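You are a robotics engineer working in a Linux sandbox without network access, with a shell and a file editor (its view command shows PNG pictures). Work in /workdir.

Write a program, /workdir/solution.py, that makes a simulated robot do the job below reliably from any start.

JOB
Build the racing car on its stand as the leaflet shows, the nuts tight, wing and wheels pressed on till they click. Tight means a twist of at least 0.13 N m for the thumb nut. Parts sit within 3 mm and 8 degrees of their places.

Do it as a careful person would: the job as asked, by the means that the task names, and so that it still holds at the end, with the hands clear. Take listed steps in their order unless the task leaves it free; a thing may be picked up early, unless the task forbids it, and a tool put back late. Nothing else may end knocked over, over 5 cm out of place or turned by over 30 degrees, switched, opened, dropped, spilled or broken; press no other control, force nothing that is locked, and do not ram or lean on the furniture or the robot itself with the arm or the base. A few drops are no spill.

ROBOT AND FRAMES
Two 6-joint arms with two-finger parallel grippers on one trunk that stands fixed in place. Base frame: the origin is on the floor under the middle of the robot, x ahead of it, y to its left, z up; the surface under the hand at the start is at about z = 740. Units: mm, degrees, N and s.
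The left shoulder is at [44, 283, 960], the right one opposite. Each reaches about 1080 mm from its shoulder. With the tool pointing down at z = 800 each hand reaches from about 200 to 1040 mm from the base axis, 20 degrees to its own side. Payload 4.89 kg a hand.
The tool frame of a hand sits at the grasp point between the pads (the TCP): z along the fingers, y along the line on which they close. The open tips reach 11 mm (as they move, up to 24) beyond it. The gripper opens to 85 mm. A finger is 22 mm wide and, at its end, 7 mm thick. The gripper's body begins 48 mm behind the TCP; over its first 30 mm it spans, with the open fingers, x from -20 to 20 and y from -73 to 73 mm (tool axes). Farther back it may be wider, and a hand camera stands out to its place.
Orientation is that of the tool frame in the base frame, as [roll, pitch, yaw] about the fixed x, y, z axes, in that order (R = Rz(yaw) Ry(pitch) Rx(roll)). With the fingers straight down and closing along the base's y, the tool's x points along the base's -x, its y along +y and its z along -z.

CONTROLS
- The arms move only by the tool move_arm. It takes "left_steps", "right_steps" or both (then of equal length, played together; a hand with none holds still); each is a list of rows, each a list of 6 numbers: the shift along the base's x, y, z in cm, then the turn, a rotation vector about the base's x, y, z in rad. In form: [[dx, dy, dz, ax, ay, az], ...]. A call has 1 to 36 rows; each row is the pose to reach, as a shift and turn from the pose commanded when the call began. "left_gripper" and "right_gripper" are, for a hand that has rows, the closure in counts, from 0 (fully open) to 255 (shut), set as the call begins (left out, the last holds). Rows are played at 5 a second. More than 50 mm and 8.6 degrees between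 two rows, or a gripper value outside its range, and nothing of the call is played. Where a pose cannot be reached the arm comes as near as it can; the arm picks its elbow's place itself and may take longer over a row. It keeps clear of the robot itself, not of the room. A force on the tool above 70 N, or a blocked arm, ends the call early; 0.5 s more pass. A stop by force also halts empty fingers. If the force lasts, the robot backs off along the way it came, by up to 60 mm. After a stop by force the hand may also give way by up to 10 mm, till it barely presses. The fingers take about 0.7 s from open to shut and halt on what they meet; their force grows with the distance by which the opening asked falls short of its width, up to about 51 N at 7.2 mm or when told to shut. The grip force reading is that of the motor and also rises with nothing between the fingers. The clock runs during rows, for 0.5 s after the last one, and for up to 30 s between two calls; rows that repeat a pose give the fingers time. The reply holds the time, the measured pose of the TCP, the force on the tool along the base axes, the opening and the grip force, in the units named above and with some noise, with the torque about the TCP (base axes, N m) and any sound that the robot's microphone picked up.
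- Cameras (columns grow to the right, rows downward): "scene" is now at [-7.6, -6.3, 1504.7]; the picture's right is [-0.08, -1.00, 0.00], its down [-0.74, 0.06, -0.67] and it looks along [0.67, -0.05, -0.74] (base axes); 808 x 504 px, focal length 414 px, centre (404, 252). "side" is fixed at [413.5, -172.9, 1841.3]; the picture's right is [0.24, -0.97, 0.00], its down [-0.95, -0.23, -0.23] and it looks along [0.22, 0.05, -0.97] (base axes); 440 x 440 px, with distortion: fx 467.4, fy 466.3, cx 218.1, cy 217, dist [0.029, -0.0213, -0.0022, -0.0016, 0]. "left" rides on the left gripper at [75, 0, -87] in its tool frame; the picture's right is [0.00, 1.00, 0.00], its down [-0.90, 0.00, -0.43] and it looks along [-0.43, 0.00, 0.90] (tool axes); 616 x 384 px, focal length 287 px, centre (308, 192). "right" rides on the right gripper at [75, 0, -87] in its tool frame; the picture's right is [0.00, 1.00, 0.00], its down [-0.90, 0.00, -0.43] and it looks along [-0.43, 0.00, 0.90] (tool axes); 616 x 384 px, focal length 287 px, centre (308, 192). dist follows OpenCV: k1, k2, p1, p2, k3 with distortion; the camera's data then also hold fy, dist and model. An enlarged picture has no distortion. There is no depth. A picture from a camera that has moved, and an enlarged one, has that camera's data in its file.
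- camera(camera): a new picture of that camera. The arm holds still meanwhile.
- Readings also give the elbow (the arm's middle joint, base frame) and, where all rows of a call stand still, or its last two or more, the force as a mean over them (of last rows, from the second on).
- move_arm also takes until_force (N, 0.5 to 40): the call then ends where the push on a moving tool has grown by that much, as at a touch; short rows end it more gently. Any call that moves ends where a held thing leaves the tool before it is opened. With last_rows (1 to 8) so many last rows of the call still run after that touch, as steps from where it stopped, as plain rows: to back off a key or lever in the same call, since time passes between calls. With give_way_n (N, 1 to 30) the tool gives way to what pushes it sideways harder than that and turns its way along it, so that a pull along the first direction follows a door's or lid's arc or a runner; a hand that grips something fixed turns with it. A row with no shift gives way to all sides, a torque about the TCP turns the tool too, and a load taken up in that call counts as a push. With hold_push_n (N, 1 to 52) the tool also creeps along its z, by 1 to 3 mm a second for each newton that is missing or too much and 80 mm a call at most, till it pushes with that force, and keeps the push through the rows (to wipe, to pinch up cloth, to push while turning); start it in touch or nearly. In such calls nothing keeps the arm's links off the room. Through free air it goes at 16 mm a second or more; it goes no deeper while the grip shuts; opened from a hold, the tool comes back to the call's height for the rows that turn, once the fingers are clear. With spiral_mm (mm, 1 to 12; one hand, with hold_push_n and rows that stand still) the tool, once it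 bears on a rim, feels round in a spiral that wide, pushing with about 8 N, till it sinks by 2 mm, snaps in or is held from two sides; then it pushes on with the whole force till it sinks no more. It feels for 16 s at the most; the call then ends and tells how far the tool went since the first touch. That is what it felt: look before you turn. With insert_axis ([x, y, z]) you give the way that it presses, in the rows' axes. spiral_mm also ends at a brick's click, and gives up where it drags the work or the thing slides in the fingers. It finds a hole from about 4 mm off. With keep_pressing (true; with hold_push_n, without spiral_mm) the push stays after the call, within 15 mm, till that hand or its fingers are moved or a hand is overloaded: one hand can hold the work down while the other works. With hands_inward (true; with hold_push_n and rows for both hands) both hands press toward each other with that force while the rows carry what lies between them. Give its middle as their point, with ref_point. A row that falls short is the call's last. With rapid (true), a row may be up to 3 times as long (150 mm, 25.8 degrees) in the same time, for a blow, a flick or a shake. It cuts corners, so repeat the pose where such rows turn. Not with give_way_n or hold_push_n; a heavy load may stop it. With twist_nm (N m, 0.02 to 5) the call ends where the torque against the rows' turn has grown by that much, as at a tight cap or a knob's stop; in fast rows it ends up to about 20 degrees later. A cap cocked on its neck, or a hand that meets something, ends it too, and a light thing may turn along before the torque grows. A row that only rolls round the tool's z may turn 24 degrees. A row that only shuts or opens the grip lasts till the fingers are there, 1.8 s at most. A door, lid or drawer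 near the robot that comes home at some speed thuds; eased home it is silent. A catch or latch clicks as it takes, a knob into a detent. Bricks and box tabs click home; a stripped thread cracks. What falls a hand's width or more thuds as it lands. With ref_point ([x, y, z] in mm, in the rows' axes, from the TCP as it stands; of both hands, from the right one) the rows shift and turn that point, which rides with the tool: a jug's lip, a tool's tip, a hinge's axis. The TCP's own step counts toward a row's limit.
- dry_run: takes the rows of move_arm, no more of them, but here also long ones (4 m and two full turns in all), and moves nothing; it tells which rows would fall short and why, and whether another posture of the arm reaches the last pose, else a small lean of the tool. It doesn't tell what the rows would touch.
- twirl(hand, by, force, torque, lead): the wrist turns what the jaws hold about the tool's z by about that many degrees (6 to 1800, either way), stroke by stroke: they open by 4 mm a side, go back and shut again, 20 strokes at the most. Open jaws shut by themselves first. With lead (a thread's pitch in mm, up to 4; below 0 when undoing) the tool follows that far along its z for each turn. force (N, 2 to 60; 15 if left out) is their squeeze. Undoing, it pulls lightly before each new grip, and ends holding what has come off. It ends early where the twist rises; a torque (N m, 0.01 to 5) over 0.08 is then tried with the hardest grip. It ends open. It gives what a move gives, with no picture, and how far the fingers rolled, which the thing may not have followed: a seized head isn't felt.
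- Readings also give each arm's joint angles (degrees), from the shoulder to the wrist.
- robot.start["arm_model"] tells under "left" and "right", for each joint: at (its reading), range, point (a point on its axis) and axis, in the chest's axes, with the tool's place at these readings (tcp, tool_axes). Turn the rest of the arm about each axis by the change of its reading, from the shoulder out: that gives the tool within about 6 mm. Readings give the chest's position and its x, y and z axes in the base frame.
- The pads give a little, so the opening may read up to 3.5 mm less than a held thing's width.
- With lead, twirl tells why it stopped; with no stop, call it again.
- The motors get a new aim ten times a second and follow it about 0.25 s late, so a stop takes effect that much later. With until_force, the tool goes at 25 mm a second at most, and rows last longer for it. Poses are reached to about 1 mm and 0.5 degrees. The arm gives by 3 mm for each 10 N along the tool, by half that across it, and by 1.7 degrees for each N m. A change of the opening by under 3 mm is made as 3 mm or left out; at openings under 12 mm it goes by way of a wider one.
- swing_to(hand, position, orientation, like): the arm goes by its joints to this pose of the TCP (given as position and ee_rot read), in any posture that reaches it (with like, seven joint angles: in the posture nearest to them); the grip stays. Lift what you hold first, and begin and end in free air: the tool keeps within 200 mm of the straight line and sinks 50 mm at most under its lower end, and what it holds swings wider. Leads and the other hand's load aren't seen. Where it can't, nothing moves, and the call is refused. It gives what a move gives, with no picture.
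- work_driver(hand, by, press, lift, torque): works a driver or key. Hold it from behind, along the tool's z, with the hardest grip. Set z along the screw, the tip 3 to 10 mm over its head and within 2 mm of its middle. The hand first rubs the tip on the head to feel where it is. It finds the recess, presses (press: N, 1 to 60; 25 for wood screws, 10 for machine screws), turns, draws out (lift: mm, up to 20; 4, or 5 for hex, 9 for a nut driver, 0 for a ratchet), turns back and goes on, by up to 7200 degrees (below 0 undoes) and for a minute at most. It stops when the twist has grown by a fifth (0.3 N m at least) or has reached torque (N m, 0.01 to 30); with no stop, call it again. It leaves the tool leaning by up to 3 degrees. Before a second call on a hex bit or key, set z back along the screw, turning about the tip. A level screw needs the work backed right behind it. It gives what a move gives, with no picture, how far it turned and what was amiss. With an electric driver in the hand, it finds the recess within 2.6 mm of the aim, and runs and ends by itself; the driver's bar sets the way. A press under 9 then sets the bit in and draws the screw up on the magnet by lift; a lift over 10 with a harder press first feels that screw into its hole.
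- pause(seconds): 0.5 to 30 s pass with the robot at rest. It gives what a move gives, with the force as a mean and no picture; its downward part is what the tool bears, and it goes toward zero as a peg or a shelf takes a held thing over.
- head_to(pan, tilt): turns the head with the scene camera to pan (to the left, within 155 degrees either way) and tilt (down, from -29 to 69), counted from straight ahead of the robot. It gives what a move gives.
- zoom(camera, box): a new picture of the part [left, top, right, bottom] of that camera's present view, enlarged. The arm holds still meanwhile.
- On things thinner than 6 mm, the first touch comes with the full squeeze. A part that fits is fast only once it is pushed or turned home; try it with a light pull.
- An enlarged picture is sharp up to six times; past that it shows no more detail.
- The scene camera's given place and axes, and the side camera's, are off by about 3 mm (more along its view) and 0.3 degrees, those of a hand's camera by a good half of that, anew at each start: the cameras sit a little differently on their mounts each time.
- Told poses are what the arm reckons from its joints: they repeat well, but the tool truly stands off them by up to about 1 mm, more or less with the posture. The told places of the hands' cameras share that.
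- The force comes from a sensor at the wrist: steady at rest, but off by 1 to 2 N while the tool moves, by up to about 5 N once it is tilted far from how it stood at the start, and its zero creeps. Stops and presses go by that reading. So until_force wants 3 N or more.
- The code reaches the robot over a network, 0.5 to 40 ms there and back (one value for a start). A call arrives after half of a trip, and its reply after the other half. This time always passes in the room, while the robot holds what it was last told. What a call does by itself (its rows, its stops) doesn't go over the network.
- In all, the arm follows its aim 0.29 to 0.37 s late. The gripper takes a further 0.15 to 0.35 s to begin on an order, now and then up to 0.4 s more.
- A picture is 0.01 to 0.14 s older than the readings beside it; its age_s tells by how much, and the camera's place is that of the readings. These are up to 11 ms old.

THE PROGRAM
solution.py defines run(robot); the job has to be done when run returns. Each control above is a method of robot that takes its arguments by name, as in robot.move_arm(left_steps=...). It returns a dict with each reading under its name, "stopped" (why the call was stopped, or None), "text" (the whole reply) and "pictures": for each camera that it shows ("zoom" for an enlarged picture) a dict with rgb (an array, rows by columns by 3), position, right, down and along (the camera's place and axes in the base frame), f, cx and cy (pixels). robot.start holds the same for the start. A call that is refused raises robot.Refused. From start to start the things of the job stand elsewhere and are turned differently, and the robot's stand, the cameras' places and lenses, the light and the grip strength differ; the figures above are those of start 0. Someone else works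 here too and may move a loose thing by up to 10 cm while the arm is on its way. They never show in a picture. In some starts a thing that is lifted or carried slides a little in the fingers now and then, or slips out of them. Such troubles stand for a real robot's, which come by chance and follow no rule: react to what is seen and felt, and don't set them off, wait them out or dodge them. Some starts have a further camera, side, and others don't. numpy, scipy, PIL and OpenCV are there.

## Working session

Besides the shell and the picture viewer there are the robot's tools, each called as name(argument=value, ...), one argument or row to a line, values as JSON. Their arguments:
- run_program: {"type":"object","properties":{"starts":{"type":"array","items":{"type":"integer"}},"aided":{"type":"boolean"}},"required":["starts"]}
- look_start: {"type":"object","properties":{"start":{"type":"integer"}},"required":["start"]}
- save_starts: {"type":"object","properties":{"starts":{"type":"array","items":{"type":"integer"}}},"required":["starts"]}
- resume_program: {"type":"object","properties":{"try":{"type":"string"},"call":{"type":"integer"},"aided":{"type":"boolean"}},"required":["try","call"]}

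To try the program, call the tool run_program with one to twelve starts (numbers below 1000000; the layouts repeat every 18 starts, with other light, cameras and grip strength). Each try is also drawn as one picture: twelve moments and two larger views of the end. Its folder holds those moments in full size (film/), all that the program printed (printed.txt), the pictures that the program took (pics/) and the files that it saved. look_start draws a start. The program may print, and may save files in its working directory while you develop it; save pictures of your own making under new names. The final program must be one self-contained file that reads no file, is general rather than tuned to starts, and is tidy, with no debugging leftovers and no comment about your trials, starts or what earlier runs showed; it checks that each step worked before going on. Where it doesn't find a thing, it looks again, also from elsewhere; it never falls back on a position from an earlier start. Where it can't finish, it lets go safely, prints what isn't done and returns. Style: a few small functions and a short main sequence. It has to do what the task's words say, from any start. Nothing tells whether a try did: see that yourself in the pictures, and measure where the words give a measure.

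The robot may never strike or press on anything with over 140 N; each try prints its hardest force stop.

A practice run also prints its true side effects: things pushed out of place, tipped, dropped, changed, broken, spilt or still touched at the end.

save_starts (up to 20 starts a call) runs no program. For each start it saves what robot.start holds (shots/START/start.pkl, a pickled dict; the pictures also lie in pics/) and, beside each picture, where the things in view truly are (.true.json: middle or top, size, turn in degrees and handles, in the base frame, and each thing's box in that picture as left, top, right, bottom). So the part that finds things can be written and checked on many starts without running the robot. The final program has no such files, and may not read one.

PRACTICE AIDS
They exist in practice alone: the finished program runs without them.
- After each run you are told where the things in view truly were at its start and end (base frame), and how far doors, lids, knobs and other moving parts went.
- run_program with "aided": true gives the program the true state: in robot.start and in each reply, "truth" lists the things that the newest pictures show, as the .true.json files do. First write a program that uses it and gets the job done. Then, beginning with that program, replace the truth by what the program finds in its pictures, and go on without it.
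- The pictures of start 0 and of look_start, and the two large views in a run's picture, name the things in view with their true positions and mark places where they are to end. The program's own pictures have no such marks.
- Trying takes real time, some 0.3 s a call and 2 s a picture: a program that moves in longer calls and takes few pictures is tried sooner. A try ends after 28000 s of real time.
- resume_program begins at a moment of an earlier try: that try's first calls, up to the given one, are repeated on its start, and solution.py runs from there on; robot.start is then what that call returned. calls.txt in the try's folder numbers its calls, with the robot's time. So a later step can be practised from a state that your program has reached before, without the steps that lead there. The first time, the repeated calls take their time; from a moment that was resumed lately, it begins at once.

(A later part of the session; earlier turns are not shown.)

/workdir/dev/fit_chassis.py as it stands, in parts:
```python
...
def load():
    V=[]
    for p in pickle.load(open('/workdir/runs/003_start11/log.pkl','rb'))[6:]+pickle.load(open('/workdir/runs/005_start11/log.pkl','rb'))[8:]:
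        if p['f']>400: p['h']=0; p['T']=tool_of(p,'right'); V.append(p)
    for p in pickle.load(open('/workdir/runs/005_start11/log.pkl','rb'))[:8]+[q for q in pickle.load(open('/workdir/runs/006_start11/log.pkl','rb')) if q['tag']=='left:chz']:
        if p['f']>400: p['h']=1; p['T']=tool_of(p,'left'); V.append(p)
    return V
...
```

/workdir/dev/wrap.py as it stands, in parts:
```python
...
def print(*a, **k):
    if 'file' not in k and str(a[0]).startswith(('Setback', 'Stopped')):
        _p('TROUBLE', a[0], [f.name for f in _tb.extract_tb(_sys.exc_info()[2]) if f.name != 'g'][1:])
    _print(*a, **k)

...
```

```bash
cd /workdir && cat src/c_vision.py src/g_finding.py
```

```text
# ---------------------------------------------------------------- seeing

WOOD = np.array([190, 160, 115])
# Ranges of hue, saturation and brightness, once the table top has been given the colour WOOD.
COLOURS = {"wood": (26, 50, 0.22, 0.56, 0.25, 9), "yellow": (33, 64, 0.6, 1, 0.14, 9),
           "orange": (12, 32, 0.56, 1, 0.2, 9), "red": (-16, 14, 0.42, 1, 0.12, 9),
           "pink": (-45, 3, 0.25, 1, 0.3, 9), "purple": (250, 318, 0.22, 1, 0.12, 9),
           "blue": (200, 238, 0.3, 1, 0.2, 9), "green": (90, 155, 0.25, 1, 0.12, 9),
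           "white": (0, 360, 0, 0.22, 0.45, 9), "grey": (0, 360, 0, 0.26, 0.1, 0.75),
           "metal": (0, 360, 0, 0.45, 0, 9), "dark": (0, 360, 0, 0.3, 0, 0.45)}
# What colours also look like in glare and in deep shade.
EXTREMES = {"yellow": (38, 70, 0.2, 1, 0.96, 9), "dark": (0, 360, 0, 1, 0, 0.14)}


def coloured(rgb, colour):
    hue, saturation, brightness = cv2.split(cv2.cvtColor(np.maximum(rgb, 0) / np.float32(255), cv2.COLOR_RGB2HSV))
    mask = False
    for h0, h1, s0, s1, v0, v1 in (ranges[colour] for ranges in (COLOURS, EXTREMES) if colour in ranges):
        mask |= ((hue - h0) % 360 <= h1 - h0) & (s0 <= saturation) & (saturation <= s1) & (v0 <= brightness) & (
            brightness <= v1)
    return mask


class View:
    """A picture and the pose of its camera. `blockers` are the models and poses of known things that may hide others."""

    def __init__(self, rgb, focal, centre, pose, blockers=()):
        self.rgb, self.focal, self.centre, self.pose = rgb, focal, np.array(centre, float), pose
        self.blockers, self.size = list(blockers), np.array(rgb.shape[1::-1])

    def behind(self, blockers):
        return View(self.rgb, self.focal, self.centre, self.pose, blockers)

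    def local(self, pose, points):
        return apply(inverse(self.pose) @ pose, points)

    def pixels(self, local):
        return local[..., :2] / np.maximum(local[..., 2:], 1) * self.focal + self.centre

    def cut(self, point, radius, grain):
        """A small view of all within the radius of a point, with pixels of `grain` mm there."""
        local = self.local(np.eye(4), point)
        scale = local[2] / self.focal / grain
        half = int(radius * np.linalg.norm(local) / local[2] / grain)
        corner = half - self.pixels(local) * scale
        rgb = cv2.GaussianBlur(self.rgb, (0, 0), 0.4 / scale) if scale < 0.7 else self.rgb
        rgb = cv2.warpAffine(rgb, np.c_[np.eye(2) * scale, corner], (2 * half + 1,) * 2, borderValue=(-1, -1, -1))
        return View(rgb, self.focal * scale, self.centre * scale + corner, self.pose, self.blockers)

    def paint(self, model, pose, canvas, ink):
        """Draws the solids of a model, each with the value that `ink` gives for it, if any."""
        relative, eye = inverse(self.pose) @ pose, apply(inverse(pose), self.pose[:3, 3])
        for solid in sorted(model.solids, key=lambda solid: not solid.beyond(model.solids[0], eye)):
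            corners, value = apply(relative, solid.corners), ink(solid)
            front, back = corners[corners[:, 2] > 10], corners[corners[:, 2] <= 10]
            if not value or not len(front):
                continue
            cuts = front[:, None] + (back - front[:, None]) * (front[:, None, 2:] - 10) / (front[:, None] - back)[..., 2:]
            outline = self.pixels(np.vstack([front, cuts.reshape(-1, 3)]))
            cv2.fillConvexPoly(canvas, cv2.convexHull(np.round(outline * 8).astype(np.int32)), value, shift=3)
        return canvas

    def hidden(self, level):
        """Where the picture shows nothing, or a known thing that reaches higher than the level."""
        canvas = np.uint8(self.rgb[..., 0] < 0)
        for model, pose in self.blockers:
            self.paint(model, pose, canvas, lambda solid: int(apply(pose, solid.corners)[:, 2].max() > level))
        return cv2.dilate(canvas, np.ones((3, 3))) > 0

    def from_above(self, mask, points):
        """The values of a mask where these points of the room appear."""
        spots = self.pixels(self.local(np.eye(4), points)).astype(np.float32)
        shown = np.float32(mask & ~self.hidden(points[0, 0, 2]))
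        return cv2.remap(shown, spots[..., 0], spots[..., 1], cv2.INTER_LINEAR)

    def visible(self, model, pose, most=700):
        """The edge samples of a model that should show in this picture."""
        edges, eye = model.edges, apply(inverse(pose), self.pose[:3, 3])
        first, second = ((edges[:, k:k + 3] * (eye - edges[:, :3])).sum(1) > 0 for k in (6, 9))
        local = self.local(pose, edges[:, :3])
        inside = (np.abs(self.pixels(local) - self.size / 2) < self.size / 2 - 6).all(1) & (local[:, 2] > 30)
        edges = edges[inside & np.where(edges[:, 12] > 0, first | second, first != second)]
        edges = edges[np.unique(np.linspace(0, len(edges) - 1, min(most, len(edges))).astype(int))]
        for other, where in [(model, pose), *(b for b in self.blockers if b[0] is not model)]:
            to_other = inverse(where)
            edges = edges[~other.hides(apply(to_other, self.pose[:3, 3]), apply(to_other @ pose, edges[:, :3]))]
        return edges


class Camera:
    """Takes the pictures of one camera, tinted so that the table top has the colour WOOD."""

    def __init__(self, robot, name):
        self.robot, self.name, self.first, self.gains = robot, name, robot.start["pictures"][name], None

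    def view(self, picture, pose):
        rgb = picture["rgb"].astype(np.float32)
        sample = rgb[::4, ::4]
        if self.gains is None:
            warm = sample[(sample[..., 0] > 90) & (sample[..., 0] > 1.25 * sample[..., 2])]
            self.gains = np.float32(WOOD / np.median(warm, axis=0) if len(warm) > 400 else (1, 1, 1))
        wood = sample[coloured(sample * self.gains, "wood")] * self.gains
        exposure = WOOD[0] / np.percentile(wood[:, 0], 60) if len(wood) > 400 else 1
        centre = picture["cx"] - 0.5, picture["cy"] - 0.5
        return View(rgb * self.gains * np.float32(exposure), picture["f"], centre, pose)

    def snap(self, pose, points=None):
        """A new view from the camera at this pose; given points, an enlarged one that shows them."""
        if points is None:
            return self.view(self.robot.camera(camera=self.name)["pictures"][self.name], pose)
        whole = View(self.first["rgb"], self.first["f"], (self.first["cx"], self.first["cy"]), pose)
        spots = whole.pixels(whole.local(np.eye(4), points))
        span = whole.size * np.clip((np.ptp(spots, axis=0) / whole.size).max(), 0.25, 1)
        corner = np.clip((spots.min(0) + spots.max(0) - span) / 2, 0, whole.size - span)
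        frame = [int(edge) for edge in (*corner, *corner + span)]
        return self.view(self.robot.zoom(camera=self.name, box=frame)["pictures"]["zoom"], pose)


def around(point, radius):
    """Points on a ball, to frame a picture with."""
    return point + radius * np.vstack([np.eye(3), -np.eye(3), unit(np.array(list(product(BOTH, repeat=3))))])


PROFILE = np.arange(-17, 18)


def edge_evidence(view, edges, pose, reach):
    """Looks across each edge sample for steps in the picture.

    Gives the samples in the camera's frame, the direction across each, the mm per profile step, and per step the
    exact place and the weight of a colour step there.
    """
    local = view.local(pose, edges[:, :3])
    spots, scale = view.pixels(local), view.focal / local[:, 2]
    along = unit(view.pixels(view.local(pose, edges[:, :3] + 0.1 * edges[:, 3:6])) - spots)
    across = along[:, ::-1] * [1, -1]
    stride = max(0.8, reach * np.median(scale) / 14)
    smooth = cv2.GaussianBlur(np.sqrt(view.rgb + 8) * 20, (0, 0), stride)
    line = spots[:, None] + across[:, None] * PROFILE[:, None] * stride
    lines = [np.float32(line + along[:, None] * k * stride) for k in (-2.5, 0, 2.5)]
    left, middle, right = (cv2.remap(smooth, g[..., 0], g[..., 1], cv2.INTER_LINEAR, borderMode=cv2.BORDER_REPLICATE)
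                           for g in lines)
    profile = (left + middle + right) / 3
    slope = np.linalg.norm(profile[:, 2:] - profile[:, :-2], axis=2) / 2
    before, here, after = slope[:, :-2], slope[:, 1:-1], slope[:, 2:]
    peak = (here > before) & (here >= after)
    places = PROFILE[2:-2] + peak * (before - after) / np.minimum(2 * (before - 2 * here + after), -1e-6)
    strength = np.maximum(here - np.linalg.norm(left - right, axis=2)[:, 2:-2] / 5, 0) ** 3
    direction = np.c_[across, -(across * local[:, :2]).sum(1) / local[:, 2]]
    return local, direction, stride / scale, places, peak * strength / (strength + 3.5 ** 3)


def edge_rows(sights, pivot, motion, correction, reach):
    """Stacks the evidence of all sights with how each edge moves as the thing (6) and the camera's mount (6) do."""
    stacks = []
    for view, model, pose, moves in sights:
        view = View(view.rgb, view.focal, view.centre, view.pose @ correction, view.blockers)
        pose = motion @ pose if moves else pose
        edges = view.visible(model, pose)
        if len(edges) > 5:
            local, direction, *evidence = edge_evidence(view, edges, pose, reach)
            to_pivot = inverse(motion @ pivot) @ view.pose
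            point, way = apply(to_pivot, local), direction @ to_pivot[:3, :3].T * moves
            stacks.append((np.c_[way, np.cross(point, way), -direction, -np.cross(local, direction)], *evidence))
    return [np.concatenate(column) for column in zip(*stacks)]


def best_guess(slopes, grain, weights, spread):
    """Of many random steps within the spread, the one that puts most edges on colour steps."""
    steps = np.random.default_rng(0).uniform(-1.6, 1.6, (3000, len(spread))) * spread
    steps *= np.linspace(0, 1, len(steps))[:, None] ** 0.2
    some = np.arange(0, len(grain), len(grain) // 300 + 1)
    near = np.pad(cv2.GaussianBlur(np.float32(weights[some]), (7, 1), 1.4), ((0, 0), (1, 1)), constant_values=0.03)
    index = np.clip(np.round(steps @ slopes[some].T / grain[some]) + near.shape[1] // 2, 0, near.shape[1] - 1)
    scores = near[np.arange(len(some)), index.astype(int)].mean(1)
    return steps[np.argmax(scores * (1 - 0.01 * ((steps / spread) ** 2).sum(1)))]


def align(sights, pivot, spread, mount_spread=(0,) * 6):
    """Moves a thing until its edges lie on those in the pictures.

    A sight is a view, a model, its pose and whether it moves with the thing. The spreads say how far the thing may be
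    off along and about the pivot's axes, and the camera on its mount (mm, degrees). Gives the thing's motion in the
    base frame, the mount's correction, and the share of the edges that were found.
    """
    spread = np.maximum(np.r_[spread, mount_spread], 1e-3) * np.tile(np.repeat([1, np.pi / 180], 3), 2)
    widest = 2 * max(spread[:3].max(), spread[6:9].max(), 1)
    state, share = np.zeros(12), 0.0
    for stage, reach in enumerate((widest, widest / 2, 1.4, 0.9, 0.6)):
        rows = edge_rows(sights, pivot, pivot @ nudge(state[:6]) @ inverse(pivot), nudge(state[6:]), reach)
        if not rows:
            break
        slopes, grain, places, weights = rows
        step = best_guess(slopes, grain, weights, spread) if stage == 0 else np.zeros(12)
        for width in np.geomspace(0.25 * reach, 0.15 * reach, 5):
            width = np.maximum(width, 0.8 * grain)
            miss = places * grain[:, None] - (slopes @ step)[:, None]
            pull = weights * np.exp(-0.5 * (miss / width[:, None]) ** 2)
            total = pull.sum(1)
            weighted = slopes.T * total / (total + 0.15) / width ** 2 / 8
            step += np.linalg.solve(weighted @ slopes + np.diag(spread ** -2),
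                                    weighted @ ((pull * miss).sum(1) / (total + 1e-9)) - (state + step) / spread ** 2)
        state, share = state + step, np.minimum(total, 1).mean()
    return pivot @ nudge(state[:6]) @ inverse(pivot), nudge(state[6:]), share


def measure(views, model, pose, spread, pivot=None):
    """The pose of a thing that is roughly known, and the share of its edges that were found."""
    pivot = shift(*apply(pose, model.middle)) if pivot is None else pivot
    motion, _, share = align([(view, model, pose, True) for view in views], pivot, spread)
    return motion @ pose, share


def likeness(view, model, colour, poses, slack):
    """How well the model's colours match at each pose, shifted level by up to the slack; best first, with the poses."""
    grain = max(0.8, model.reach / 45)
    middle = apply(poses[0], model.middle)
    patch = view.cut(middle, model.reach + 6 + slack, grain)
    names = list(dict.fromkeys([colour] + [solid.colour for solid in model.solids if solid.colour]))
    inks = {name: number + 1 for number, name in enumerate(names)}
    hidden = patch.hidden(middle[2])
    masks = np.float32(np.dstack([np.where(hidden, 0.3, coloured(patch.rgb, name)) for name in names]))
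    border, found = int(slack / grain), []
    for pose in poses:
        drawn = patch.paint(model, pose, np.zeros(masks.shape[:2], np.uint8), lambda solid: inks.get(solid.colour))
        areas = np.float32(drawn[..., None] == np.arange(1, len(names) + 1))
        roots = np.sqrt(areas.sum((0, 1)) + 10)
        template = areas / roots / (areas.sum((0, 1)) / roots + 1e-6).sum()
        ring = (cv2.dilate(drawn, np.ones((9, 9))) > 0) & (cv2.dilate(drawn, np.ones((3, 3))) == 0)
        template[..., 0] -= 0.7 * ring / max(ring.sum(), 1)
        template = template[border:len(template) - border, border:len(template) - border]
        _, score, _, spot = cv2.minMaxLoc(cv2.matchTemplate(masks, np.float32(template), cv2.TM_CCORR))
        pixel = patch.pixels(patch.local(pose, model.middle)) + spot - border
        ray = patch.pose[:3, :3] @ np.r_[(pixel - patch.centre) / patch.focal, 1]
        start, eye = apply(pose, model.middle), patch.pose[:3, 3]
        found.append((score, shift(*eye + ray * (start[2] - eye[2]) / ray[2] - start) @ pose))
    return sorted(found, key=lambda item: -item[0])


TABLE = 740.0
TABLE_GRID = np.stack(np.meshgrid(np.arange(200.0, 1150, 3), np.arange(-660.0, 660, 3), TABLE), -1)[:, :, 0]


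def colour_spots(view, colour, height, size, most):
    """Points at a height over the table where a colour stands out most from its surroundings, at least `size` apart."""
    points = TABLE_GRID + (0, 0, height)
    mask = view.from_above(coloured(view.rgb, colour), points)
    amount = cv2.GaussianBlur(mask, (0, 0), size / 9) - cv2.blur(mask, (size, size))
    spots = []
    while len(spots) < most and amount.max() > 0.06:
        spots.append(points[np.unravel_index(amount.argmax(), amount.shape)])
        amount[np.linalg.norm(points - spots[-1], axis=2) < size] = 0
    return spots


def verdict(view, model, colour, pose, spread=(2, 2, 0, 0, 0, 4)):
    """How well a thing shows at a pose that is about right, by its colours and edges, and its exact pose."""
    pose, share = measure([view], model, pose, spread)
    return (likeness(view, model, colour, [pose], 0)[0][0] + share) / 2, pose


def recognise(view, model, colour, point, rests, slack):
    """The best match of a thing near a point of the table, as a score and a pose; `rests` are its ways to lie."""
    matches = []
    for rest, period in rests:
        poses = [shift(*point) @ turn("z", yaw) @ rest for yaw in range(0, period, 10)]
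        poses = [shift(*point[:2] - apply(pose, model.middle)[:2]) @ pose for pose in poses]
        ranked = likeness(view, model, colour, poses, slack)
        for _ in range(3):
            matches += ranked[:1]
            ranked = [match for match in ranked if 35 < apart(match[1], ranked[0][1])[1] < period - 35]
    best = max(matches, key=lambda match: match[0])
    results = [verdict(view, model, colour, pose) for score, pose in matches if score > max(0.3, best[0] - 0.12)]
    return max(results, key=lambda result: result[0], default=(0.0, best[1]))


# ---------------------------------------------------------------- finding things

def find_car(bench):
    """Finds the chassis with the head's camera, sets both hands' cameras up over it and measures it."""
    for hand in bench.hands:
        park(bench, hand)
    told = bench.head.first
    bench.eye = shift(*told["position"])
    bench.eye[:3, :3] = Rotation.from_matrix(np.c_[told["right"], told["down"], told["along"]]).as_matrix()
    scene = bench.head.snap(bench.eye)
    rests = [(np.eye(4), 360)]
    sightings = [recognise(scene, CHASSIS, "dark", (x, y, TABLE), rests, 50)
                 for x, y, _ in colour_spots(scene, "dark", 50, 90, 10)]
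    for _, seed in sorted(sightings, key=lambda sighting: -sighting[0])[:3]:
        poses = [pose for hand in bench.hands if (pose := meet_car(bench, hand, seed)) is not None]
        if len(poses) == 2:
            break
    else:
        raise Trouble("the chassis was not found")
    bench.stand, bench.car = poses[1], Thing(chassis, poses[1], True)
    seen = measure([scene], CHASSIS, bench.stand, (5, 5, 0, 0, 0, 0.3))[0]
    bench.eye = scene.pose = bench.stand @ inverse(seen) @ bench.eye
    leaflet = likeness(scene.behind([(CHASSIS, bench.stand)]), LEAFLET, "white", [bench.stand], 150)[0][1]
    leaflet = bench.stand @ shift(y=(inverse(bench.stand) @ leaflet)[1, 3])
    bench.fixtures = [(STAND, bench.stand), (LEAFLET, measure([scene], LEAFLET, leaflet, (0, 15, 0, 0, 0, 0))[0])]


def meet_car(bench, hand, seed):
    """The pose of the chassis as a hand sees it near the seed, or None."""
    travel(bench, hand, shift(*seed[:2, 3] - (20, 0), TABLE + 220) @ DOWN, WIDEST)
    view, = hand.look(None)
    hand.calibrate()
    view, = hand.look(None)
    view = view.behind(hand.shapes())
    score, pose = recognise(view, CHASSIS, "dark", seed[:3, 3], [(np.eye(4), 360)], 50)
    pose = measure([view], CHASSIS, pose, (2, 2, 1, 0, 0, 1))[0]
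    return pose if score > 0.45 else None


def head_views(bench):
    """Enlarged views from the head of all the table round the stand."""
    for hand in bench.hands:
        park(bench, hand)
    tiles = [[(x + dx, y + dy, 20) for dx in (-190, 190) for dy in (-250, 250)]
             for x in (-160, 140) for y in (-190, 190)]
    return [bench.head.snap(bench.eye, apply(bench.stand, tile)) for tile in tiles]


def overlap(one, other):
    return collide(one.kind.model, one.pose, other.kind.model, other.pose, -2) or apart(one.pose, other.pose)[0] < 8


def spot(bench, views, kind, rests):
    """Adds the best sightings of a kind to the loose things, as far as some are missing."""
    sightings, blockers = [], bench.blockers()
    height, size = apply(rests[0][0], kind.model.middle)[2], int(np.clip(kind.model.reach, 24, 45))
    for view in (view.behind(blockers) for view in views):
        sightings += [recognise(view, kind.model, kind.colour, (x, y, TABLE), rests, 0.5 * kind.model.reach + 6)
                      for x, y, _ in colour_spots(view, kind.colour, height, size, kind.count + 4)]
    for score, pose in sorted(sightings, key=lambda sighting: -sighting[0]):
        thing = Thing(kind, pose)
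        near = np.abs(thing.middle - bench.stand[:3, 3]).max() < 520
        wrong = any(other.kind is kind and np.linalg.norm(other.middle - thing.middle) < 20 for other in bench.refuted)
        clash = any(overlap(thing, other) for other in bench.loose) or any(
            collide(kind.model, pose, *fixture, -6) for fixture in bench.fixtures if fixture[0] in (STAND, LEAFLET))
        if score > 0.8 * kind.plain and near and not wrong and not clash and bench.missing(kind) > 0:
            bench.loose.append(thing)


def confirm(bench, hand, thing):
    """Measures a loose thing from where the hand is, or forgets it if it is not there."""
    kind = thing.kind
    view, = hand.look(around(thing.middle, kind.model.reach + 35))
    view = view.behind(bench.blockers(thing))
    rests = kind.rests if kind in bench.handled else kind.rests[:1]
    score, pose = recognise(view, kind.model, kind.colour, (*thing.middle[:2], TABLE), rests, 30)
    if score > kind.plain:
        thing.pose, thing.sure = pose, True
    elif thing is bench.car:
        raise Trouble("the chassis cannot be found")
    else:
        bench.loose.remove(thing)
        bench.refuted.append(thing)


def inspect(bench):
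    """Has a hand look at each thing whose pose is in doubt."""
    while doubtful := [thing for thing in (bench.car, *bench.loose) if not thing.sure]:
        thing = max(doubtful, key=lambda thing: (thing.kind is aerial, -thing.middle[1]))
        hand, tool = viewpoint(bench, thing)
        travel(bench, hand, tool, WIDEST)
        confirm(bench, hand, thing)


def take_stock(bench, views):
    """Looks for all that is missing in these views; returns whether everything is accounted for."""
    for tumbled in (False, True):
        for _ in range(3):
            for kind in KINDS:
                if bench.missing(kind) and (kind in bench.handled or not tumbled):
                    spot(bench, views, kind, kind.rests[1:] if tumbled else kind.rests[:1])
            refuted = len(bench.refuted)
            inspect(bench)
            if len(bench.refuted) == refuted:
                break
    return not any(map(bench.missing, KINDS))


def sweep(bench):
    """Whole views from the hands, one after the other, that take in the table round the stand."""
    for (x, y, yaw), side in product(((-30, 170, -90), (-260, 80, 0), (60, 300, 0), (-200, 300, 0)), BOTH):
        hand = bench.hands[side < 0]
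        tool = shift(*bench.stand[:2, 3] + (x, y * side), TABLE + 200) @ turn("z", yaw * side) @ DOWN
        if not hand.load and free(hand, tool, WIDEST, bench.obstacles(hand), 15):
            travel(bench, hand, tool, WIDEST)
            yield hand.look(None)


def search(bench, kind):
    """Looks from one place after another until none of this kind is missing."""
    bench.refuted.clear()
    bench.handled.add(kind)
    for views in chain([head_views(bench)], sweep(bench)):
        take_stock(bench, views)
        if not bench.missing(kind):
            return
    raise Trouble(f"the {kind.name} cannot be found")


def sight_load(hand, views):
    """Measures how the hand holds its load."""
    views, pivot = [view.behind(hand.shapes()) for view in views], hand.pose @ shift(z=tip(hand.width) - 5)
    model, known = hand.load.kind.model, hand.pose @ inverse(hand.hold)
    pose, share = measure(views, model, known, (1, 0.4, 0.3, 0.3, 1, 0.3), pivot)
    slid, better = measure(views, model, known, (4, 0.5, 4, 0.5, 6, 0.5), pivot)
    if better > share + 0.03 and max(apart(slid, pose)) > 2:
        pose, share = measure(views, model, slid, (1, 0.4, 1, 0.3, 2, 0.3), pivot)
    hand.hold = inverse(pose) @ hand.pose
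    return share


def sight_car(bench, hand, *frames):
    """Measures the chassis anew, and the hand's load; returns the views."""
    views = [view.behind(bench.blockers()) for view in hand.look(*frames)]
    if hand.load is not bench.car:
        pose, share = measure(views, CHASSIS, bench.car.pose, (3, 1, 0.7, 0.1, 0.1, 0.8))
        if share < 0.35:
            pose = measure(views, CHASSIS, bench.car.pose, (9, 2, 0.7, 0.1, 0.1, 1.5))[0]
            pose, share = measure(views, CHASSIS, pose, (1, 1, 0.7, 0.1, 0.1, 0.5))
        tilted, better = measure(views, CHASSIS, pose, (1, 1, 1.5, 2, 2, 0.7))
        if better > share + 0.02 and apart(tilted, pose)[1] > 0.9:
            pose, share = tilted, better
        if share < 0.25:
            raise Trouble("the car is not where it should be")
        bench.car.pose = pose
    if hand.load:
        sight_load(hand, views)
    return views


def free_spots(bench, kind, ways, most):
    """Poses in which a thing can be left on bare table: so many for each of these ways to lie, the handiest first."""
    view = bench.head.snap(bench.eye).behind(bench.blockers())
    wood = view.from_above(coloured(view.rgb, "wood"), TABLE_GRID) > 0.5
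    # The table's front face looks like more table top.
    wood = cv2.medianBlur(np.uint8(wood & np.roll(wood, 12, axis=1)), 5)
    room = 3 * cv2.distanceTransform(wood, cv2.DIST_L2, 5)
    shapes, margin = bench.shapes() + [(CHASSIS, bench.stand)], 20 if kind is chassis else 32
    places = sorted(product(range(-380, 40, 20), range(-320, 321, 20)), key=lambda p: np.hypot(p[0] + 150, 0.8 * p[1]))

    def roomy(pose):
        cells = np.int32((apply(pose, kind.model.points)[:, :2] - TABLE_GRID[0, 0, :2]) / 3)
        cells = np.clip(cells, 0, np.array(room.shape[::-1]) - 1)
        return (room[cells[:, 1], cells[:, 0]].min() > margin - 8
                and not any(collide(kind.model, pose, *shape, margin) for shape in shapes))

    for way in ways:
        poses = (shift(*bench.stand[:2, 3] + place, TABLE) @ turn("z", yaw) @ way
                 for place, yaw in product(places, (0, 90, -90, 180, 45, -45, 135, -135)))
        yield from islice(filter(roomy, poses), most)
```

```bash
cd /workdir && cat dev/wrap.py dev/build.py dev/x4.py dev/t7.py dev/replay.py dev/lib.py
```

```text
# ================================================================ practice-only logging
import pickle as _pk, time as _tm, traceback as _tb, os as _os, sys as _sys
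np.set_printoptions(suppress=True, linewidth=200, precision=2)
_TN = {'finned controller': controller, 'small receiver': receiver, 'steering servo': servo, 'car motor': motor, 'car battery': battery, 'battery strap': strap,
       'thumb nut': nut, 'aerial tube': aerial, 'rear wing': wing, 'front bumper': bumper, 'racing wheel': wheel, 'car chassis': chassis}
class _Spy:
    def __init__(s, robot, replay=()):
        s._on = 0; s.r, s.log, s.replay, s.t, s.truth, s.Refused = robot, [], list(replay), 0, None, robot.Refused
        s.start = s.replay.pop(0)[2] if s.replay else robot.start
        s.log.append(('start', {}, s._pack(s.start)))
        if replay: s.start = s._unpack(s.start)
    def _pack(s, r):
        r = dict(r); r['pictures'] = {k: dict(p, rgb=p['rgb'] if isinstance(p['rgb'], bytes) else cv2.imencode('.png', p['rgb'], [16, 1])[1].tobytes()) for k, p in (r.get('pictures') or {}).items()}
        return r
    def _unpack(s, r):
        return dict(r, pictures={k: dict(p, rgb=cv2.imdecode(np.frombuffer(p['rgb'], np.uint8), 1)) for k, p in r['pictures'].items()})
    def __getattr__(s, name):
        def call(**a):
            if s.replay:
                n, a0, r = s.replay.pop(0)
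                if n != name: raise SystemExit(f'replay diverged at call {len(s.log)}: {n} vs {name}')
                s.log.append((n, a0, r)); r = s._unpack(r)
            else:
                r = getattr(s.r, name)(**a); s.log.append((name, a, s._pack(r if name in ('camera', 'zoom') else dict(r, pictures={}))))
            s.t = r.get('t', s.t)
            if name in ('camera', 'zoom'): s.truth = r.get('truth')
            _T = {t['name']: t['centre'] for t in r.get('truth') or []}
            if 'front bumper' in _T and 'car chassis' in _T and getattr(s, '_on', 0) == 1 and _T['front bumper'][2] - _T['car chassis'][2] > -17.5 and abs(_T['front bumper'][1] - _T['car chassis'][1]) > 3.5:
                s._on = 2; _p('JUMP', _T['front bumper'], _T['car chassis'])
            odd = [l for l in r['text'].split('\n') if l and not l.startswith(('left', 'right', 'chest', 'head', 't:'))] if name not in ('camera', 'zoom') else []
            odd = [l[:110] for l in odd if 'changed by as much' not in l and not l.startswith('strokes')]
            if odd: _p('   !', name, odd)
            return r
        return call
_S = None
_out = None
def _p(*a): print(f'[{len(_S.log) - 1} {_S.t:.0f}s]', *a, flush=True, file=_out)
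def _six(T): return np.r_[T[:3, 3], np.degrees(Rotation.from_matrix(T[:3, :3]).as_rotvec())]
def _xyh(T): return np.r_[T[:3, 3], heading(T)].round(1)
def _true(kind, point):
    c = [t for t in _S.truth or [] if _TN.get(t['name']) is kind]
    if not c: return ''
    t = min(c, key=lambda t: np.linalg.norm(t['centre'] - point)); return f"true-est {(t['centre'] - point).round(1)} yaw {t.get('yaw')} tilt {t.get('tilt')}"
def _hook(name, after=None, before=None):
    f = globals()[name]
    def g(*a, **k):
        t0 = _tm.process_time(); b = before(*a, **k) if before else None
        r = f(*a, **k)
        if after: after(r, b, _tm.process_time() - t0, *a, **k)
        return r
    globals()[name] = g
_last = {}
def _keep(n): return lambda r, *a, **k: _last.__setitem__(n, r)
_hook('verdict', _keep('verdict')); _hook('recognise', _keep('recognise')); _hook('measure', lambda r, b, t, views, model, *a: model is CHASSIS and _last.__setitem__('carshare', r[1]))
_lean = lambda T: round(np.degrees(np.arccos(min(1, -T[2, 2]))))
_hook('find_car', lambda r, b, t, bench: _p('car', _xyh(bench.stand), 'leaflet y', (inverse(bench.stand) @ bench.fixtures[1][1])[1, 3].round(), [_six(inverse(CAMERA) @ h.mount) for h in bench.hands]))
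_hook('spot', lambda r, b, t, bench, views, kind, rests: _p('spot', kind.name, [_xyh(x.pose).round().tolist() for x in bench.loose[b:]], f'{t:.1f}s'), lambda bench, *a: len(bench.loose))
_hook('confirm', lambda r, b, t, bench, hand, thing: _p('confirm', thing.kind.name, hand.side, thing in bench.loose, f"{_last['recognise'][0]:.2f}", _xyh(thing.pose), 'moved', np.round(apart(b, thing.pose), 1), _true(thing.kind, thing.middle)), lambda bench, hand, thing: thing.pose)
_hook('lies_as_known', lambda r, b, t, bench, hand, thing: _p('last look', thing.kind.name, r, f"{_last['verdict'][0]:.2f}", np.round(apart(b, _last['verdict'][1]), 1), _true(thing.kind, thing.middle)), lambda bench, hand, thing: _last.__setitem__('verdict', (-1, thing.pose)) or thing.pose)
_hook('plan_grasp', lambda r, b, t, bench, thing, goals, hands, seated=False: _p('plan', thing.kind.name, 'seat' if seated else 'aside', r and (r.hand.side, _lean(r.tool), _lean(r.goal @ r.hold), apply(r.hold, (0, 0, tip(r.width))).round(1), _xyh(r.goal).round()), f'{t:.1f}s'))
_hook('pick', lambda r, b, t, bench, thing, grasp: _p('picked', thing.kind.name, grasp.hand.opening))
_hook('sight_load', lambda r, b, t, hand, views: _p('  hold', f'{r:.2f}', _six(inverse(shift(z=tip(hand.width) - 5)) @ inverse(hand.hold) @ b @ shift(z=tip(hand.width) - 5))), lambda hand, views: hand.hold)
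_hook('sight_car', lambda r, b, t, bench, hand, *f: _p('  car', hand.side, _six(inverse(bench.stand) @ bench.car.pose), f"{_last.get('carshare', 0):.2f}"))
_hook('sits', lambda r, b, t, bench, kind, seat, hand=None: _p('SEAT', kind.name, r, len(_S.log) - b, f"{_last['verdict'][0]:.2f}", _six(inverse(bench.car.pose @ seat) @ _last['verdict'][1]).round(1), _true(kind, apply(bench.car.pose @ seat, kind.model.middle))), lambda *a: len(_S.log))
_hook('off_seat', lambda r, b, t, *a: _sys._getframe(2).f_code.co_name == 'insert' and r[0] < a[1].load.kind.travel + 1.6 and _p('  left', round(r[0], 2), r[1]))
def _bump(r, b, t, bench, hand, *f):
    if any(k is bumper for k, _ in bench.fitted):
        _S._on = _S._on or 1; seat = bench.car.pose @ shift(-128, 0, 43)
        vs = [v.behind(s for s in v.blockers if s[0] is not BUMPER) for v in r]; n = sum(len(v.visible(BUMPER, seat)) for v in vs)
        if n > 150:
            p, share = measure(vs, BUMPER, seat, (1, 1, .3, .1, .1, 1.5)); _p('  bump', n, f'{share:.2f}', _six(inverse(seat) @ p)[[0, 1, 5]])
_hook('sight_car', _bump)
_feel = Hand.feel
def _feel2(h, goal, force, step):
    r = _feel(h, goal, force, step)
    if _sys._getframe(1).f_code.co_name != 'insert' and (r or step < 2): _p('  feel', r, 'goal-pose', gap(h.pose, goal)[0], 'F', h.force)
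    return r
Hand.feel = _feel2
_play = play
def play(robot, paths, *a, **k):
    r = _play(robot, paths, *a, **k)
    if len(paths) > 1 and _sys._getframe(2).f_locals.get('force', 0) in (5, 15, 30, 45, 57) or 'snap' in r['text'] and len(paths) > 1: _p('  sq', *[f'{h.side[0]} {h.pose[:3, 3]} F{h.force - h.idle_force}' for h in paths])
    return r
_print = print
def print(*a, **k):
    if 'file' not in k and str(a[0]).startswith(('Setback', 'Stopped')):
        _p('TROUBLE', a[0], [f.name for f in _tb.extract_tb(_sys.exc_info()[2]) if f.name != 'g'][1:])
    _print(*a, **k)

def _names(): return {id(v): k for k, v in globals().items() if isinstance(v, (Model, Kind)) and not k.startswith('_')}
def _dump(b):
    n = _names(); cam = lambda c: (dict(c.first, rgb=np.zeros_like(c.first['rgb'])), c.gains)
    return dict(eye=b.eye, car=b.car.pose, stand=b.stand, fixtures=[(n[id(m)], p) for m, p in b.fixtures], loose=[(n[id(t.kind)], t.pose, t.sure) for t in b.loose],
                fitted=[(n[id(k)], s) for k, s in b.fitted], head=cam(b.head), hands=[(h.mount, h.aim, h.pose, h.opening, cam(h.camera)) for h in b.hands])
def _load(b, d):
    g = globals()
    b.eye, b.car, b.stand = d['eye'], Thing(chassis, d['car'], True), d['stand']
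    b.fixtures = [(g[m], p) for m, p in d['fixtures']]; b.loose = [Thing(g[k], p, s) for k, p, s in d['loose']]; b.fitted = [(g[k], s) for k, s in d['fitted']]
    b.head.first, b.head.gains = d['head']
    for h, (h.mount, h.aim, h.pose, h.opening, (h.camera.first, h.camera.gains)) in zip(b.hands, d['hands']): pass
_states = {}
def _save(r, b, t, bench, *a):
    _states[len(_S.log) - 1] = _dump(bench); _p('STATE', len(bench.fitted))
_hook('fit', _save); _hook('seat_chassis', _save)
_run = run
REPLAY = None
STATE = None
def run(robot):
    global _S, _out, find_car, clear_stand, seat_chassis, STEPS
    if not type(robot).__name__ == 'Off': _out = open('log.txt', 'w')
    _S = _Spy(robot, _pk.load(open(REPLAY[0], 'rb'))[:REPLAY[1] + 1] if REPLAY else ())
    if STATE:
        state = _pk.load(open(f'/workdir/runs/{STATE[0]}/states.pkl', 'rb'))[STATE[1]]
        if not REPLAY:
            whole = _pk.load(open(f'/workdir/runs/{STATE[0]}/log.pkl', 'rb'))
            _S.start = _S._unpack(whole[0][2]); _S.log = whole[:1] + [(n, a, dict(r, pictures={})) for n, a, r in whole[1:STATE[1] + 1]]
        else:
            _S.log += [(n, a, r) for n, a, r in _S.replay[:STATE[1]]]; _S.replay = _S.replay[STATE[1]:]
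        _states[STATE[1]] = state
        find_car, clear_stand, seat_chassis, STEPS = lambda bench: _load(bench, state), lambda bench: None, lambda bench: None, STEPS[len(state['fitted']):]
    t0 = _tm.time()
    try: _run(_S)
    except SystemExit as e: _p("exit", e)
    except BaseException: _p(_tb.format_exc()); print(_tb.format_exc()[-300:])
    finally:
        _p('END real', round(_tm.time() - t0), 'cpu', round(_tm.process_time()))
        if not type(robot).__name__ == 'Off': _pk.dump(_S.log, open('log.pkl', 'wb')); _pk.dump(_states, open('states.pkl', 'wb'))
"""build.py [final | RUN CALL | -] [extra files]: concatenates src/*.py into solution.py (practice build unless 'final')"""
import sys, glob
args = sys.argv[1:] or ['-']
text = ''.join(open(f).read() for f in sorted(glob.glob('/workdir/src/?_*.py')))
if args[0] != 'final':
    wrap = open('/workdir/dev/wrap.py').read()
    if args[0] != '-':
        wrap = wrap.replace('STATE = None', f'STATE = ({args[0]!r}, {int(args[1])})'); args = args[1:]
    text += wrap + ''.join(open(f).read() for f in args[1:])
open('/workdir/solution.py', 'w').write(text); compile(text, 's', 'exec'); print('built', sys.argv[1:])

def tr(): return [(t['name'][-7:], t['centre'], t.get('yaw')) for t in _S.log[-1][2].get('truth') or [] if t['name'] in ('front bumper', 'car chassis')]
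def see(bench, hand, tag):
    _S._on = _S._on or 1
    v, = hand.look(around(apply(bench.car.pose, (-118, 0, 58)), 62))
    car, s1 = measure([v.behind(bench.blockers())], CHASSIS, bench.car.pose, (2, 2, 1, .5, .5, 1)); seat = car @ shift(-128, 0, 43)
    v = v.behind([s for s in bench.blockers() if s[0] is not BUMPER])
    p, share = measure([v], BUMPER, seat, (1, 1, .5, .1, .1, 1))
    _p(tag, 'car', _six(car)[[1, 2, 3, 4, 5]], round(s1, 2), 'bumper', _six(inverse(seat) @ p)[[0, 1, 2, 5]], round(heading(p), 2), round(share, 2), 'F', hand.force, tr())
    if _S._on == 2: _sys.exit()
_fit = fit
def fit(bench, kind, seat):
    left, right = bench.hands
    _p('stand', heading(bench.stand))
    way = brace(bench, left, kind, seat); see(bench, left, 'touch'); t = left.aim
    for u in (1, 2, 3.5, 1.5, -1, 2, 4, 0):
        play(bench.robot, {left: [shift(*way * u) @ t] * 4}); see(bench, left, f'push {u}')
    left.move(shift(*-5 * way) @ t); left.draw_back()
    _fit(bench, kind, seat); _sys.exit()
def press_home(bench, hand, seat):
    kind, helper = hand.load.kind, bench.other(hand)
    ways = {hand: (bench.car.pose @ seat)[:3, :3] @ kind.inward, helper: brace(bench, helper, kind, seat)}
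    helper.clicked = False
    for force in (4, 4, 6, 10, 14, 18, 21, 23, 12, 0, 0, 0, 4, 8, 12, 16, 20, 24, 27, 30, 33, 36, 39, 42):
        push_with(bench, ways, force); see(bench, helper, f'sq {force}')
        if helper.clicked: break
    for share in (1, .8, .6, .45, .3, .2, .1, 0, 0, 0):
        push_with(bench, ways, share * force); see(bench, helper, f'un {share * force:.0f}')
    helper.move(shift(*-5 * ways[helper]) @ helper.aim, 3)
from lib import *
import glob
for run in sys.argv[1:]:
    L=pickle.load(open(glob.glob(f'/workdir/runs/{run}*/log.pkl')[0],'rb')); last=None; print(run,len(L)); out=[]
    for n,(name,a,r) in enumerate(L):
        T={t['name']:t for t in r.get('truth') or []}
        if r.get('heard'): out.append(f"<{n} {r['heard']}>")
        if 'front bumper' in T and 'car chassis' in T and 785<T['front bumper']['centre'][2]<798:
            b,c=T['front bumper'],T['car chassis']; k=((b['yaw']%180)-90,(c['yaw']%180)-90,b['centre'][2]-791)
            if k!=last: out.append(f"{n}:b{k[0]:+.0f}c{k[1]:+.0f}"+(f"z{k[2]:+.0f}" if k[2] else ''))
            last=k
    print(' '.join(out))
"""replay.py RUN [NCALLS]: runs the present sources on the recorded replies; import and use go(run, n) for the state"""
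from lib import *
import lib, glob
exec(compile(open('/workdir/dev/wrap.py').read(),'wrap.py','exec'),vars(lib))
class Off:
    offline=True; Refused=KeyError
    def __getattr__(s,n): raise SystemExit('end of the record')
_B=lib.Bench.__init__
def _init(s,r): _B(s,r); lib.BENCH=s
lib.Bench.__init__=_init
def go(run,n=10**6,state=None):
    lib.STATE=state and (run,state); lib.REPLAY=(glob.glob(f'/workdir/runs/{run}*/log.pkl')[0],n); lib.run(Off()); return lib.BENCH
if __name__=='__main__': go(sys.argv[1],int(sys.argv[2]) if sys.argv[2:] else 10**6)
VERD=[]
_v=lib.verdict
def _vv(view,model,colour,pose,*a):
    r=_v(view,model,colour,pose,*a); VERD.append((len(lib._S.log)-1,view,model,colour,r[1],r[0])); return r
lib.verdict=_vv
def tile(v,model,pose,text='',size=300,cl=True):
    p=v.cut(apply(pose,model.middle),model.reach+12,(model.reach+12)*2/size); p.blockers=v.blockers
    a=overlay(p,[(model,pose)]); cv2.putText(a,text,(2,12),0,.45,(0,255,255),1); c=classes(p); hd=p.hidden(apply(pose,model.middle)[2]-2); c[hd]=c[hd]//2+60
    a=cv2.resize(a,(size,size)); c=cv2.resize(c,(size,size))
    return np.hstack([a,c]) if cl else a
def best_at(n): return max((x for x in VERD if x[0]==n),key=lambda x:x[-1])
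def quiet(): lib._out=open('/dev/null','w')
"""loads src files (letters) into this namespace + helpers for logged pictures"""
import glob as _g, os as _o, pickle, sys, time
for _f in sorted(_g.glob('/workdir/src/?_*.py')): exec(compile(open(_f).read(),_f,'exec'))
np.set_printoptions(suppress=True,linewidth=170,precision=2)
def log(s): return pickle.load(open(sorted(_g.glob(f'/workdir/runs/0[01][019]_start{s}/log.pkl'))[-1],'rb'))
def overlay(view,things,gamma=.7,scale=1):
    im=np.ascontiguousarray((np.clip(view.rgb/255.,0,1)**gamma*255).astype(np.uint8)[...,::-1])
    if scale!=1: im=cv2.resize(im,None,fx=scale,fy=scale,interpolation=cv2.INTER_CUBIC if scale>1 else cv2.INTER_AREA)
    for model,pose in things:
        for u,v in (view.pixels(view.local(pose,view.visible(model,pose,3000)[:,:3]))+.5)*scale-.5: cv2.circle(im,(int(u*16),int(v*16)),9,(0,255,0),-1,cv2.LINE_AA,4)
    return im
def sheet(ims,cols,path='/tmp/a.png'):
    ims=list(ims); h=max(i.shape[0] for i in ims); w=max(i.shape[1] for i in ims); ims=[np.pad(i,((0,h-i.shape[0]),(0,w-i.shape[1]),(0,0))) for i in ims]
    while len(ims)%cols: ims.append(ims[0]*0)
    cv2.imwrite(path,np.vstack([np.hstack(ims[k:k+cols]) for k in range(0,len(ims),cols)]))
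def six(T): return np.r_[T[:3,3],np.degrees(Rotation.from_matrix(T[:3,:3]).as_rotvec())]
def xyzh(T): return np.r_[T[:3,3],heading(T)]
PAL=dict(wood=(90,130,160),yellow=(0,255,255),orange=(0,128,255),red=(0,0,255),pink=(200,100,255),purple=(200,0,140),blue=(255,60,0),green=(0,200,0),white=(255,255,255),grey=(130,130,130),dark=(0,0,0))
def classes(view):
    im=np.zeros((*view.rgb.shape[:2],3),np.uint8); im[:]=(200,200,0)
    for k,c in PAL.items(): im[coloured(view.rgb,k)]=c
    return im
TR={'finned controller':(CONTROLLER,'red',180,90,0),'small receiver':(RECEIVER,'yellow',360,90,0),'steering servo':(SERVO,'purple',360,90,3),'car motor':(MOTOR,'green',180,90,0),'car battery':(BATTERY,'blue',180,90,0),'battery strap':(STRAP,'orange',180,90,0),'thumb nut':(NUT,'yellow',10,0,0),'aerial tube':(AERIAL,'pink',10,0,0),'rear wing':(WING,'white',360,90,-6),'front bumper':(BUMPER,'grey',180,90,0),'racing wheel':(WHEEL,'dark',360,180,0)}
def truths(L):
    T=[]
    for p in L:
        for t in p['truth'] or []:
            if t['name'] in TR and not any(n==t['name'] and np.linalg.norm(P[:2,3]-t['centre'][:2])<15 for n,P in T):
                _,_,_,dy,dx=TR[t['name']]; z={'racing wheel':776,'aerial tube':748}.get(t['name'],740)
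                T.append((t['name'],shift(*t['centre'][:2],z)@turn('z',t['yaw']+dy)@shift(dx)))
    return T
```

```bash
cd /workdir && cat runs/040_start9/log.txt | cut -c1-260 | tail -20; cd dev; cat calls.py; OMP_NUM_THREADS=1 python3 - <<'E'
import pickle
L=pickle.load(open('/workdir/runs/040_start9/log.pkl','rb'))
for n in range(472,len(L)):
    name,a,r=L[n]
    T={t['name']:t for t in r.get('truth') or []}
    print(n,name,r.get('t'),r.get('left_position'),r.get('left_ee_rot'),r.get('left_contact_force'),r.get('left_wrist_torque'),r.get('left_opening'),[ (T[k]['centre'],T[k].get('yaw'),T[k].get('tilt')) for k in ('front bumper','car chassis') if k in T])
print(L[-1][2]['truth'])
E
```

```text
[472 0s] stand -0.10321074577167004
[477 1048s]   feel False goal-pose [-0.74 -0.07  0.37] F [-0.3  1.6 -0.7]
[479 1048s] touch car [ 10.02 740.45   0.02   0.11   0.85] 0.59 bumper [-0. -0.  0. -0.] 0.85 0.0 F [-0.25  1.34 -0.56] [(' bumper', [591.0, 8.0, 791.0], 90.0), ('chassis', [715.0, 10.0, 810.0], -89.0)]
[482 1051s] push 1 car [ 10.19 740.47   0.03   0.12   0.85] 0.69 bumper [ 0.  0.  0. -0.] 0.85 0.0 F [-0.24  5.   -0.4 ] [(' bumper', [591.0, 13.0, 796.0], 90.0), ('chassis', [715.0, 10.0, 811.0], -90.0)]
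[483 1053s] JUMP [593.0, 14.0, 801.0] [714.0, 10.0, 811.0]
[485 1054s] push 2 car [ 10.92 740.19   0.02   0.12   0.78] 0.32 bumper [ 0. -0.  0. -0.] 0.78 0.0 F [-1.24 10.84 -1.01] [(' bumper', [593.0, 14.0, 801.0], 91.0), ('chassis', [714.0, 10.0, 811.0], -89.0)]
[485 1054s] exit 
[485 1054s] END real 40 cpu 1
"""calls.py RUN a b: the logged calls"""
import sys,pickle,glob,numpy as np
np.set_printoptions(suppress=True,linewidth=200,precision=2)
L=pickle.load(open(glob.glob(f'/workdir/runs/{sys.argv[1]}*/log.pkl')[0],'rb'))
for n in range(int(sys.argv[2]),min(len(L),int(sys.argv[3])+1)):
    name,a,r=L[n]
    if name in('camera','zoom'): continue
    sides=[s for s in('left','right') if s+'_steps' in a or a.get('hand')==s] or sys.argv[4:]
    print(n,name,r.get('t'),{k:(len(v),np.round(v[-1],2).tolist()) if 'steps' in k else v for k,v in a.items()},r['stopped'] or '')
    for s in sides: print('     ',s[0],r[s+'_position'],r[s+'_ee_rot'],'F',r.get(s+'_mean force',r[s+'_contact_force']),'T',r[s+'_wrist_torque'],'w',r[s+'_opening'],'j7',r[s+'_joint angles'][6])
472 zoom None None None None None None [([591.0, 8.0, 791.0], 90.0, 0), ([715.0, 10.0, 810.0], -89.0, 0)]
473 move_arm 1038.3 [818.1, 86.2, 862.8] [-179.9, -1.1, 90.8] [0.9, 1.2, -0.9] [-0.15, 0.14, 0.02] 59.7 [([591.0, 8.0, 791.0], 90.0, 0), ([715.0, 10.0, 810.0], -89.0, 0)]
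474 move_arm 1041.3 [618.6, 101.9, 861.7] [-179.9, 14.9, 90.6] [0.5, 1.0, -0.3] [-0.13, 0.09, -0.01] 0.0 [([591.0, 8.0, 791.0], 90.0, 0), ([715.0, 10.0, 810.0], -89.0, 0)]
475 move_arm 1044.6 [618.7, 101.7, 811.4] [-179.9, 14.9, 90.6] [0.2, 0.7, -0.6] [-0.13, 0.04, 0.04] 0.0 [([591.0, 8.0, 791.0], 90.0, 0), ([715.0, 10.0, 810.0], -89.0, 0)]
476 pause 1045.6 [618.7, 101.7, 811.6] [-179.9, 14.9, 90.6] [0.5, 0.9, -0.7] [-0.16, 0.09, 0.02] 0.0 [([591.0, 8.0, 791.0], 90.0, 0), ([715.0, 10.0, 810.0], -89.0, 0)]
477 move_arm 1047.5 [619.0, 96.5, 811.7] [-179.9, 14.9, 90.6] [-0.3, 1.6, -0.7] [-0.21, -0.02, 0.06] 0.0 [([591.0, 8.0, 791.0], 90.0, 0), ([715.0, 10.0, 810.0], -89.0, 0)]
478 pause 1048.5 [619.0, 96.5, 811.7] [-179.9, 14.9, 90.6] [-0.4, 1.3, -0.5] [-0.19, -0.03, 0.05] 0.0 [([591.0, 8.0, 791.0], 90.0, 0), ([715.0, 10.0, 810.0], -89.0, 0)]
479 zoom None None None None None None [([591.0, 8.0, 791.0], 90.0, 0), ([715.0, 10.0, 810.0], -89.0, 0)]
480 move_arm 1050.2 [619.1, 96.3, 811.7] [-179.9, 14.8, 90.6] [-0.4, 4.3, -0.3] [-0.17, 0.01, 0.05] 0.0 [([591.0, 8.0, 791.0], 90.0, 0), ([715.0, 10.0, 810.0], -89.0, 0)]
481 pause 1051.2 [619.1, 96.8, 811.7] [-179.9, 14.7, 90.6] [1.1, 7.1, 0.1] [-0.15, 0.02, 0.05] 0.0 [([591.0, 12.0, 796.0], 90.0, 0), ([715.0, 10.0, 811.0], -90.0, 0)]
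482 zoom None None None None None None [([591.0, 13.0, 796.0], 90.0, 1), ([715.0, 10.0, 811.0], -90.0, 0)]
483 move_arm 1052.8 [617.6, 95.9, 811.3] [-179.9, 14.7, 90.7] [-1.1, 10.4, -0.9] [0.06, 0.03, 0.02] 0.0 [([593.0, 14.0, 801.0], 91.0, 1), ([714.0, 10.0, 811.0], -89.0, 0)]
484 pause 1053.8 [617.6, 95.9, 811.3] [-179.9, 14.7, 90.7] [-0.9, 11.1, -0.7] [-0.03, 0.07, 0.01] 0.0 [([593.0, 14.0, 801.0], 91.0, 1), ([714.0, 10.0, 811.0], -89.0, 0)]
485 zoom None None None None None None [([593.0, 14.0, 801.0], 91.0, 1), ([714.0, 10.0, 811.0], -89.0, 0)]
[{'name': 'car battery', 'centre': [703.0, 34.0, 794.0], 'size': [34.0, 96.0, 22.0], 'yaw': -89.0, 'tilt': 0, 'foot_top_z': [783.0, 805.0]}, {'name': 'finned controller', 'centre': [746.0, -14.0, 794.0], 'size': [26.0, 30.0, 23.0], 'yaw': 91.0, 'tilt': 0, 'foot_top_z': [783.0, 806.0]}, {'name': 'small receiver', 'centre': [706.0, -15.0, 792.0], 'size': [22.0, 30.0, 19.0], 'yaw': -89.0, 'tilt': 0, 'foot_top_z': [783.0, 802.0]}, {'name': 'steering servo', 'centre': [659.0, -16.0, 800.0], 'size': [16.0, 40.0, 34.0], 'yaw': -89.0, 'tilt': 0, 'foot_top_z': [783.0, 817.0]}, {'name': 'car motor', 'centre': [787.0, 11.0, 798.0], 'size': [44.0, 26.0, 26.0], 'yaw': -90.0, 'tilt': 1, 'foot_top_z': [785.0, 811.0]}, {'name': 'battery strap', 'centre': [702.0, 34.0, 812.0], 'size': [16.0, 132.0, 15.0], 'yaw': -89.0, 'tilt': 0, 'foot_top_z': [805.0, 820.0]}, {'name': 'front bumper', 'centre': [593.0, 14.0, 801.0], 'size': [92.0, 20.0, 17.0], 'yaw': 91.0, 'tilt': 1, 'foot_top_z': [792.0, 811.0]}, {'name': 'aerial tube', 'centre': [787.0, -26.0, 843.0], 'size': [10.0, 10.0, 120.0], 'yaw': -58.0, 'tilt': 0, 'foot_top_z': [783.0, 903.0]}, {'name': 'racing wheel', 'centre': [816.0, 80.0, 796.0], 'size': [56.0, 56.0, 24.0], 'yaw': 1.0, 'tilt': 90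, 'foot_top_z': [767.0, 825.0]}, {'name': 'racing wheel', 'centre': [586.0, 194.0, 776.0], 'size': [56.0, 56.0, 24.0], 'yaw': 179.0, 'tilt': 90, 'foot_top_z': [747.0, 805.0]}, {'name': 'racing wheel', 'centre': [671.0, 261.0, 776.0], 'size': [56.0, 56.0, 24.0], 'yaw': -1.0, 'tilt': 90, 'foot_top_z': [747.0, 805.0]}, {'name': 'racing wheel', 'centre': [818.0, -57.0, 796.0], 'size': [56.0, 56.0, 24.0], 'yaw': -179.0, 'tilt': 90, 'foot_top_z': [767.0, 825.0]}, {'name': 'thumb nut', 'centre': [644.0, 33.0, 815.0], 'size': [19.0, 19.0, 13.0], 'yaw': -82.0, 'tilt': 0, 'foot_top_z': [809.0, 822.0]}, {'name': 'thumb nut', 'centre': [762.0, 35.0, 815.0], 'size': [19.0, 19.0, 13.0], 'yaw': -58.0, 'tilt': 0, 'foot_top_z': [809.0, 822.0]}, {'name': 'rear wing', 'centre': [847.0, 12.0, 840.0], 'size': [110.0, 46.0, 20.0], 'yaw': -89.0, 'tilt': 0, 'foot_top_z': [830.0, 850.0]}, {'name': 'car chassis', 'centre': [714.0, 10.0, 811.0], 'size': [111.0, 267.0, 61.0], 'yaw': -89.0, 'tilt': 0, 'foot_top_z': [780.0, 841.0]}]
```

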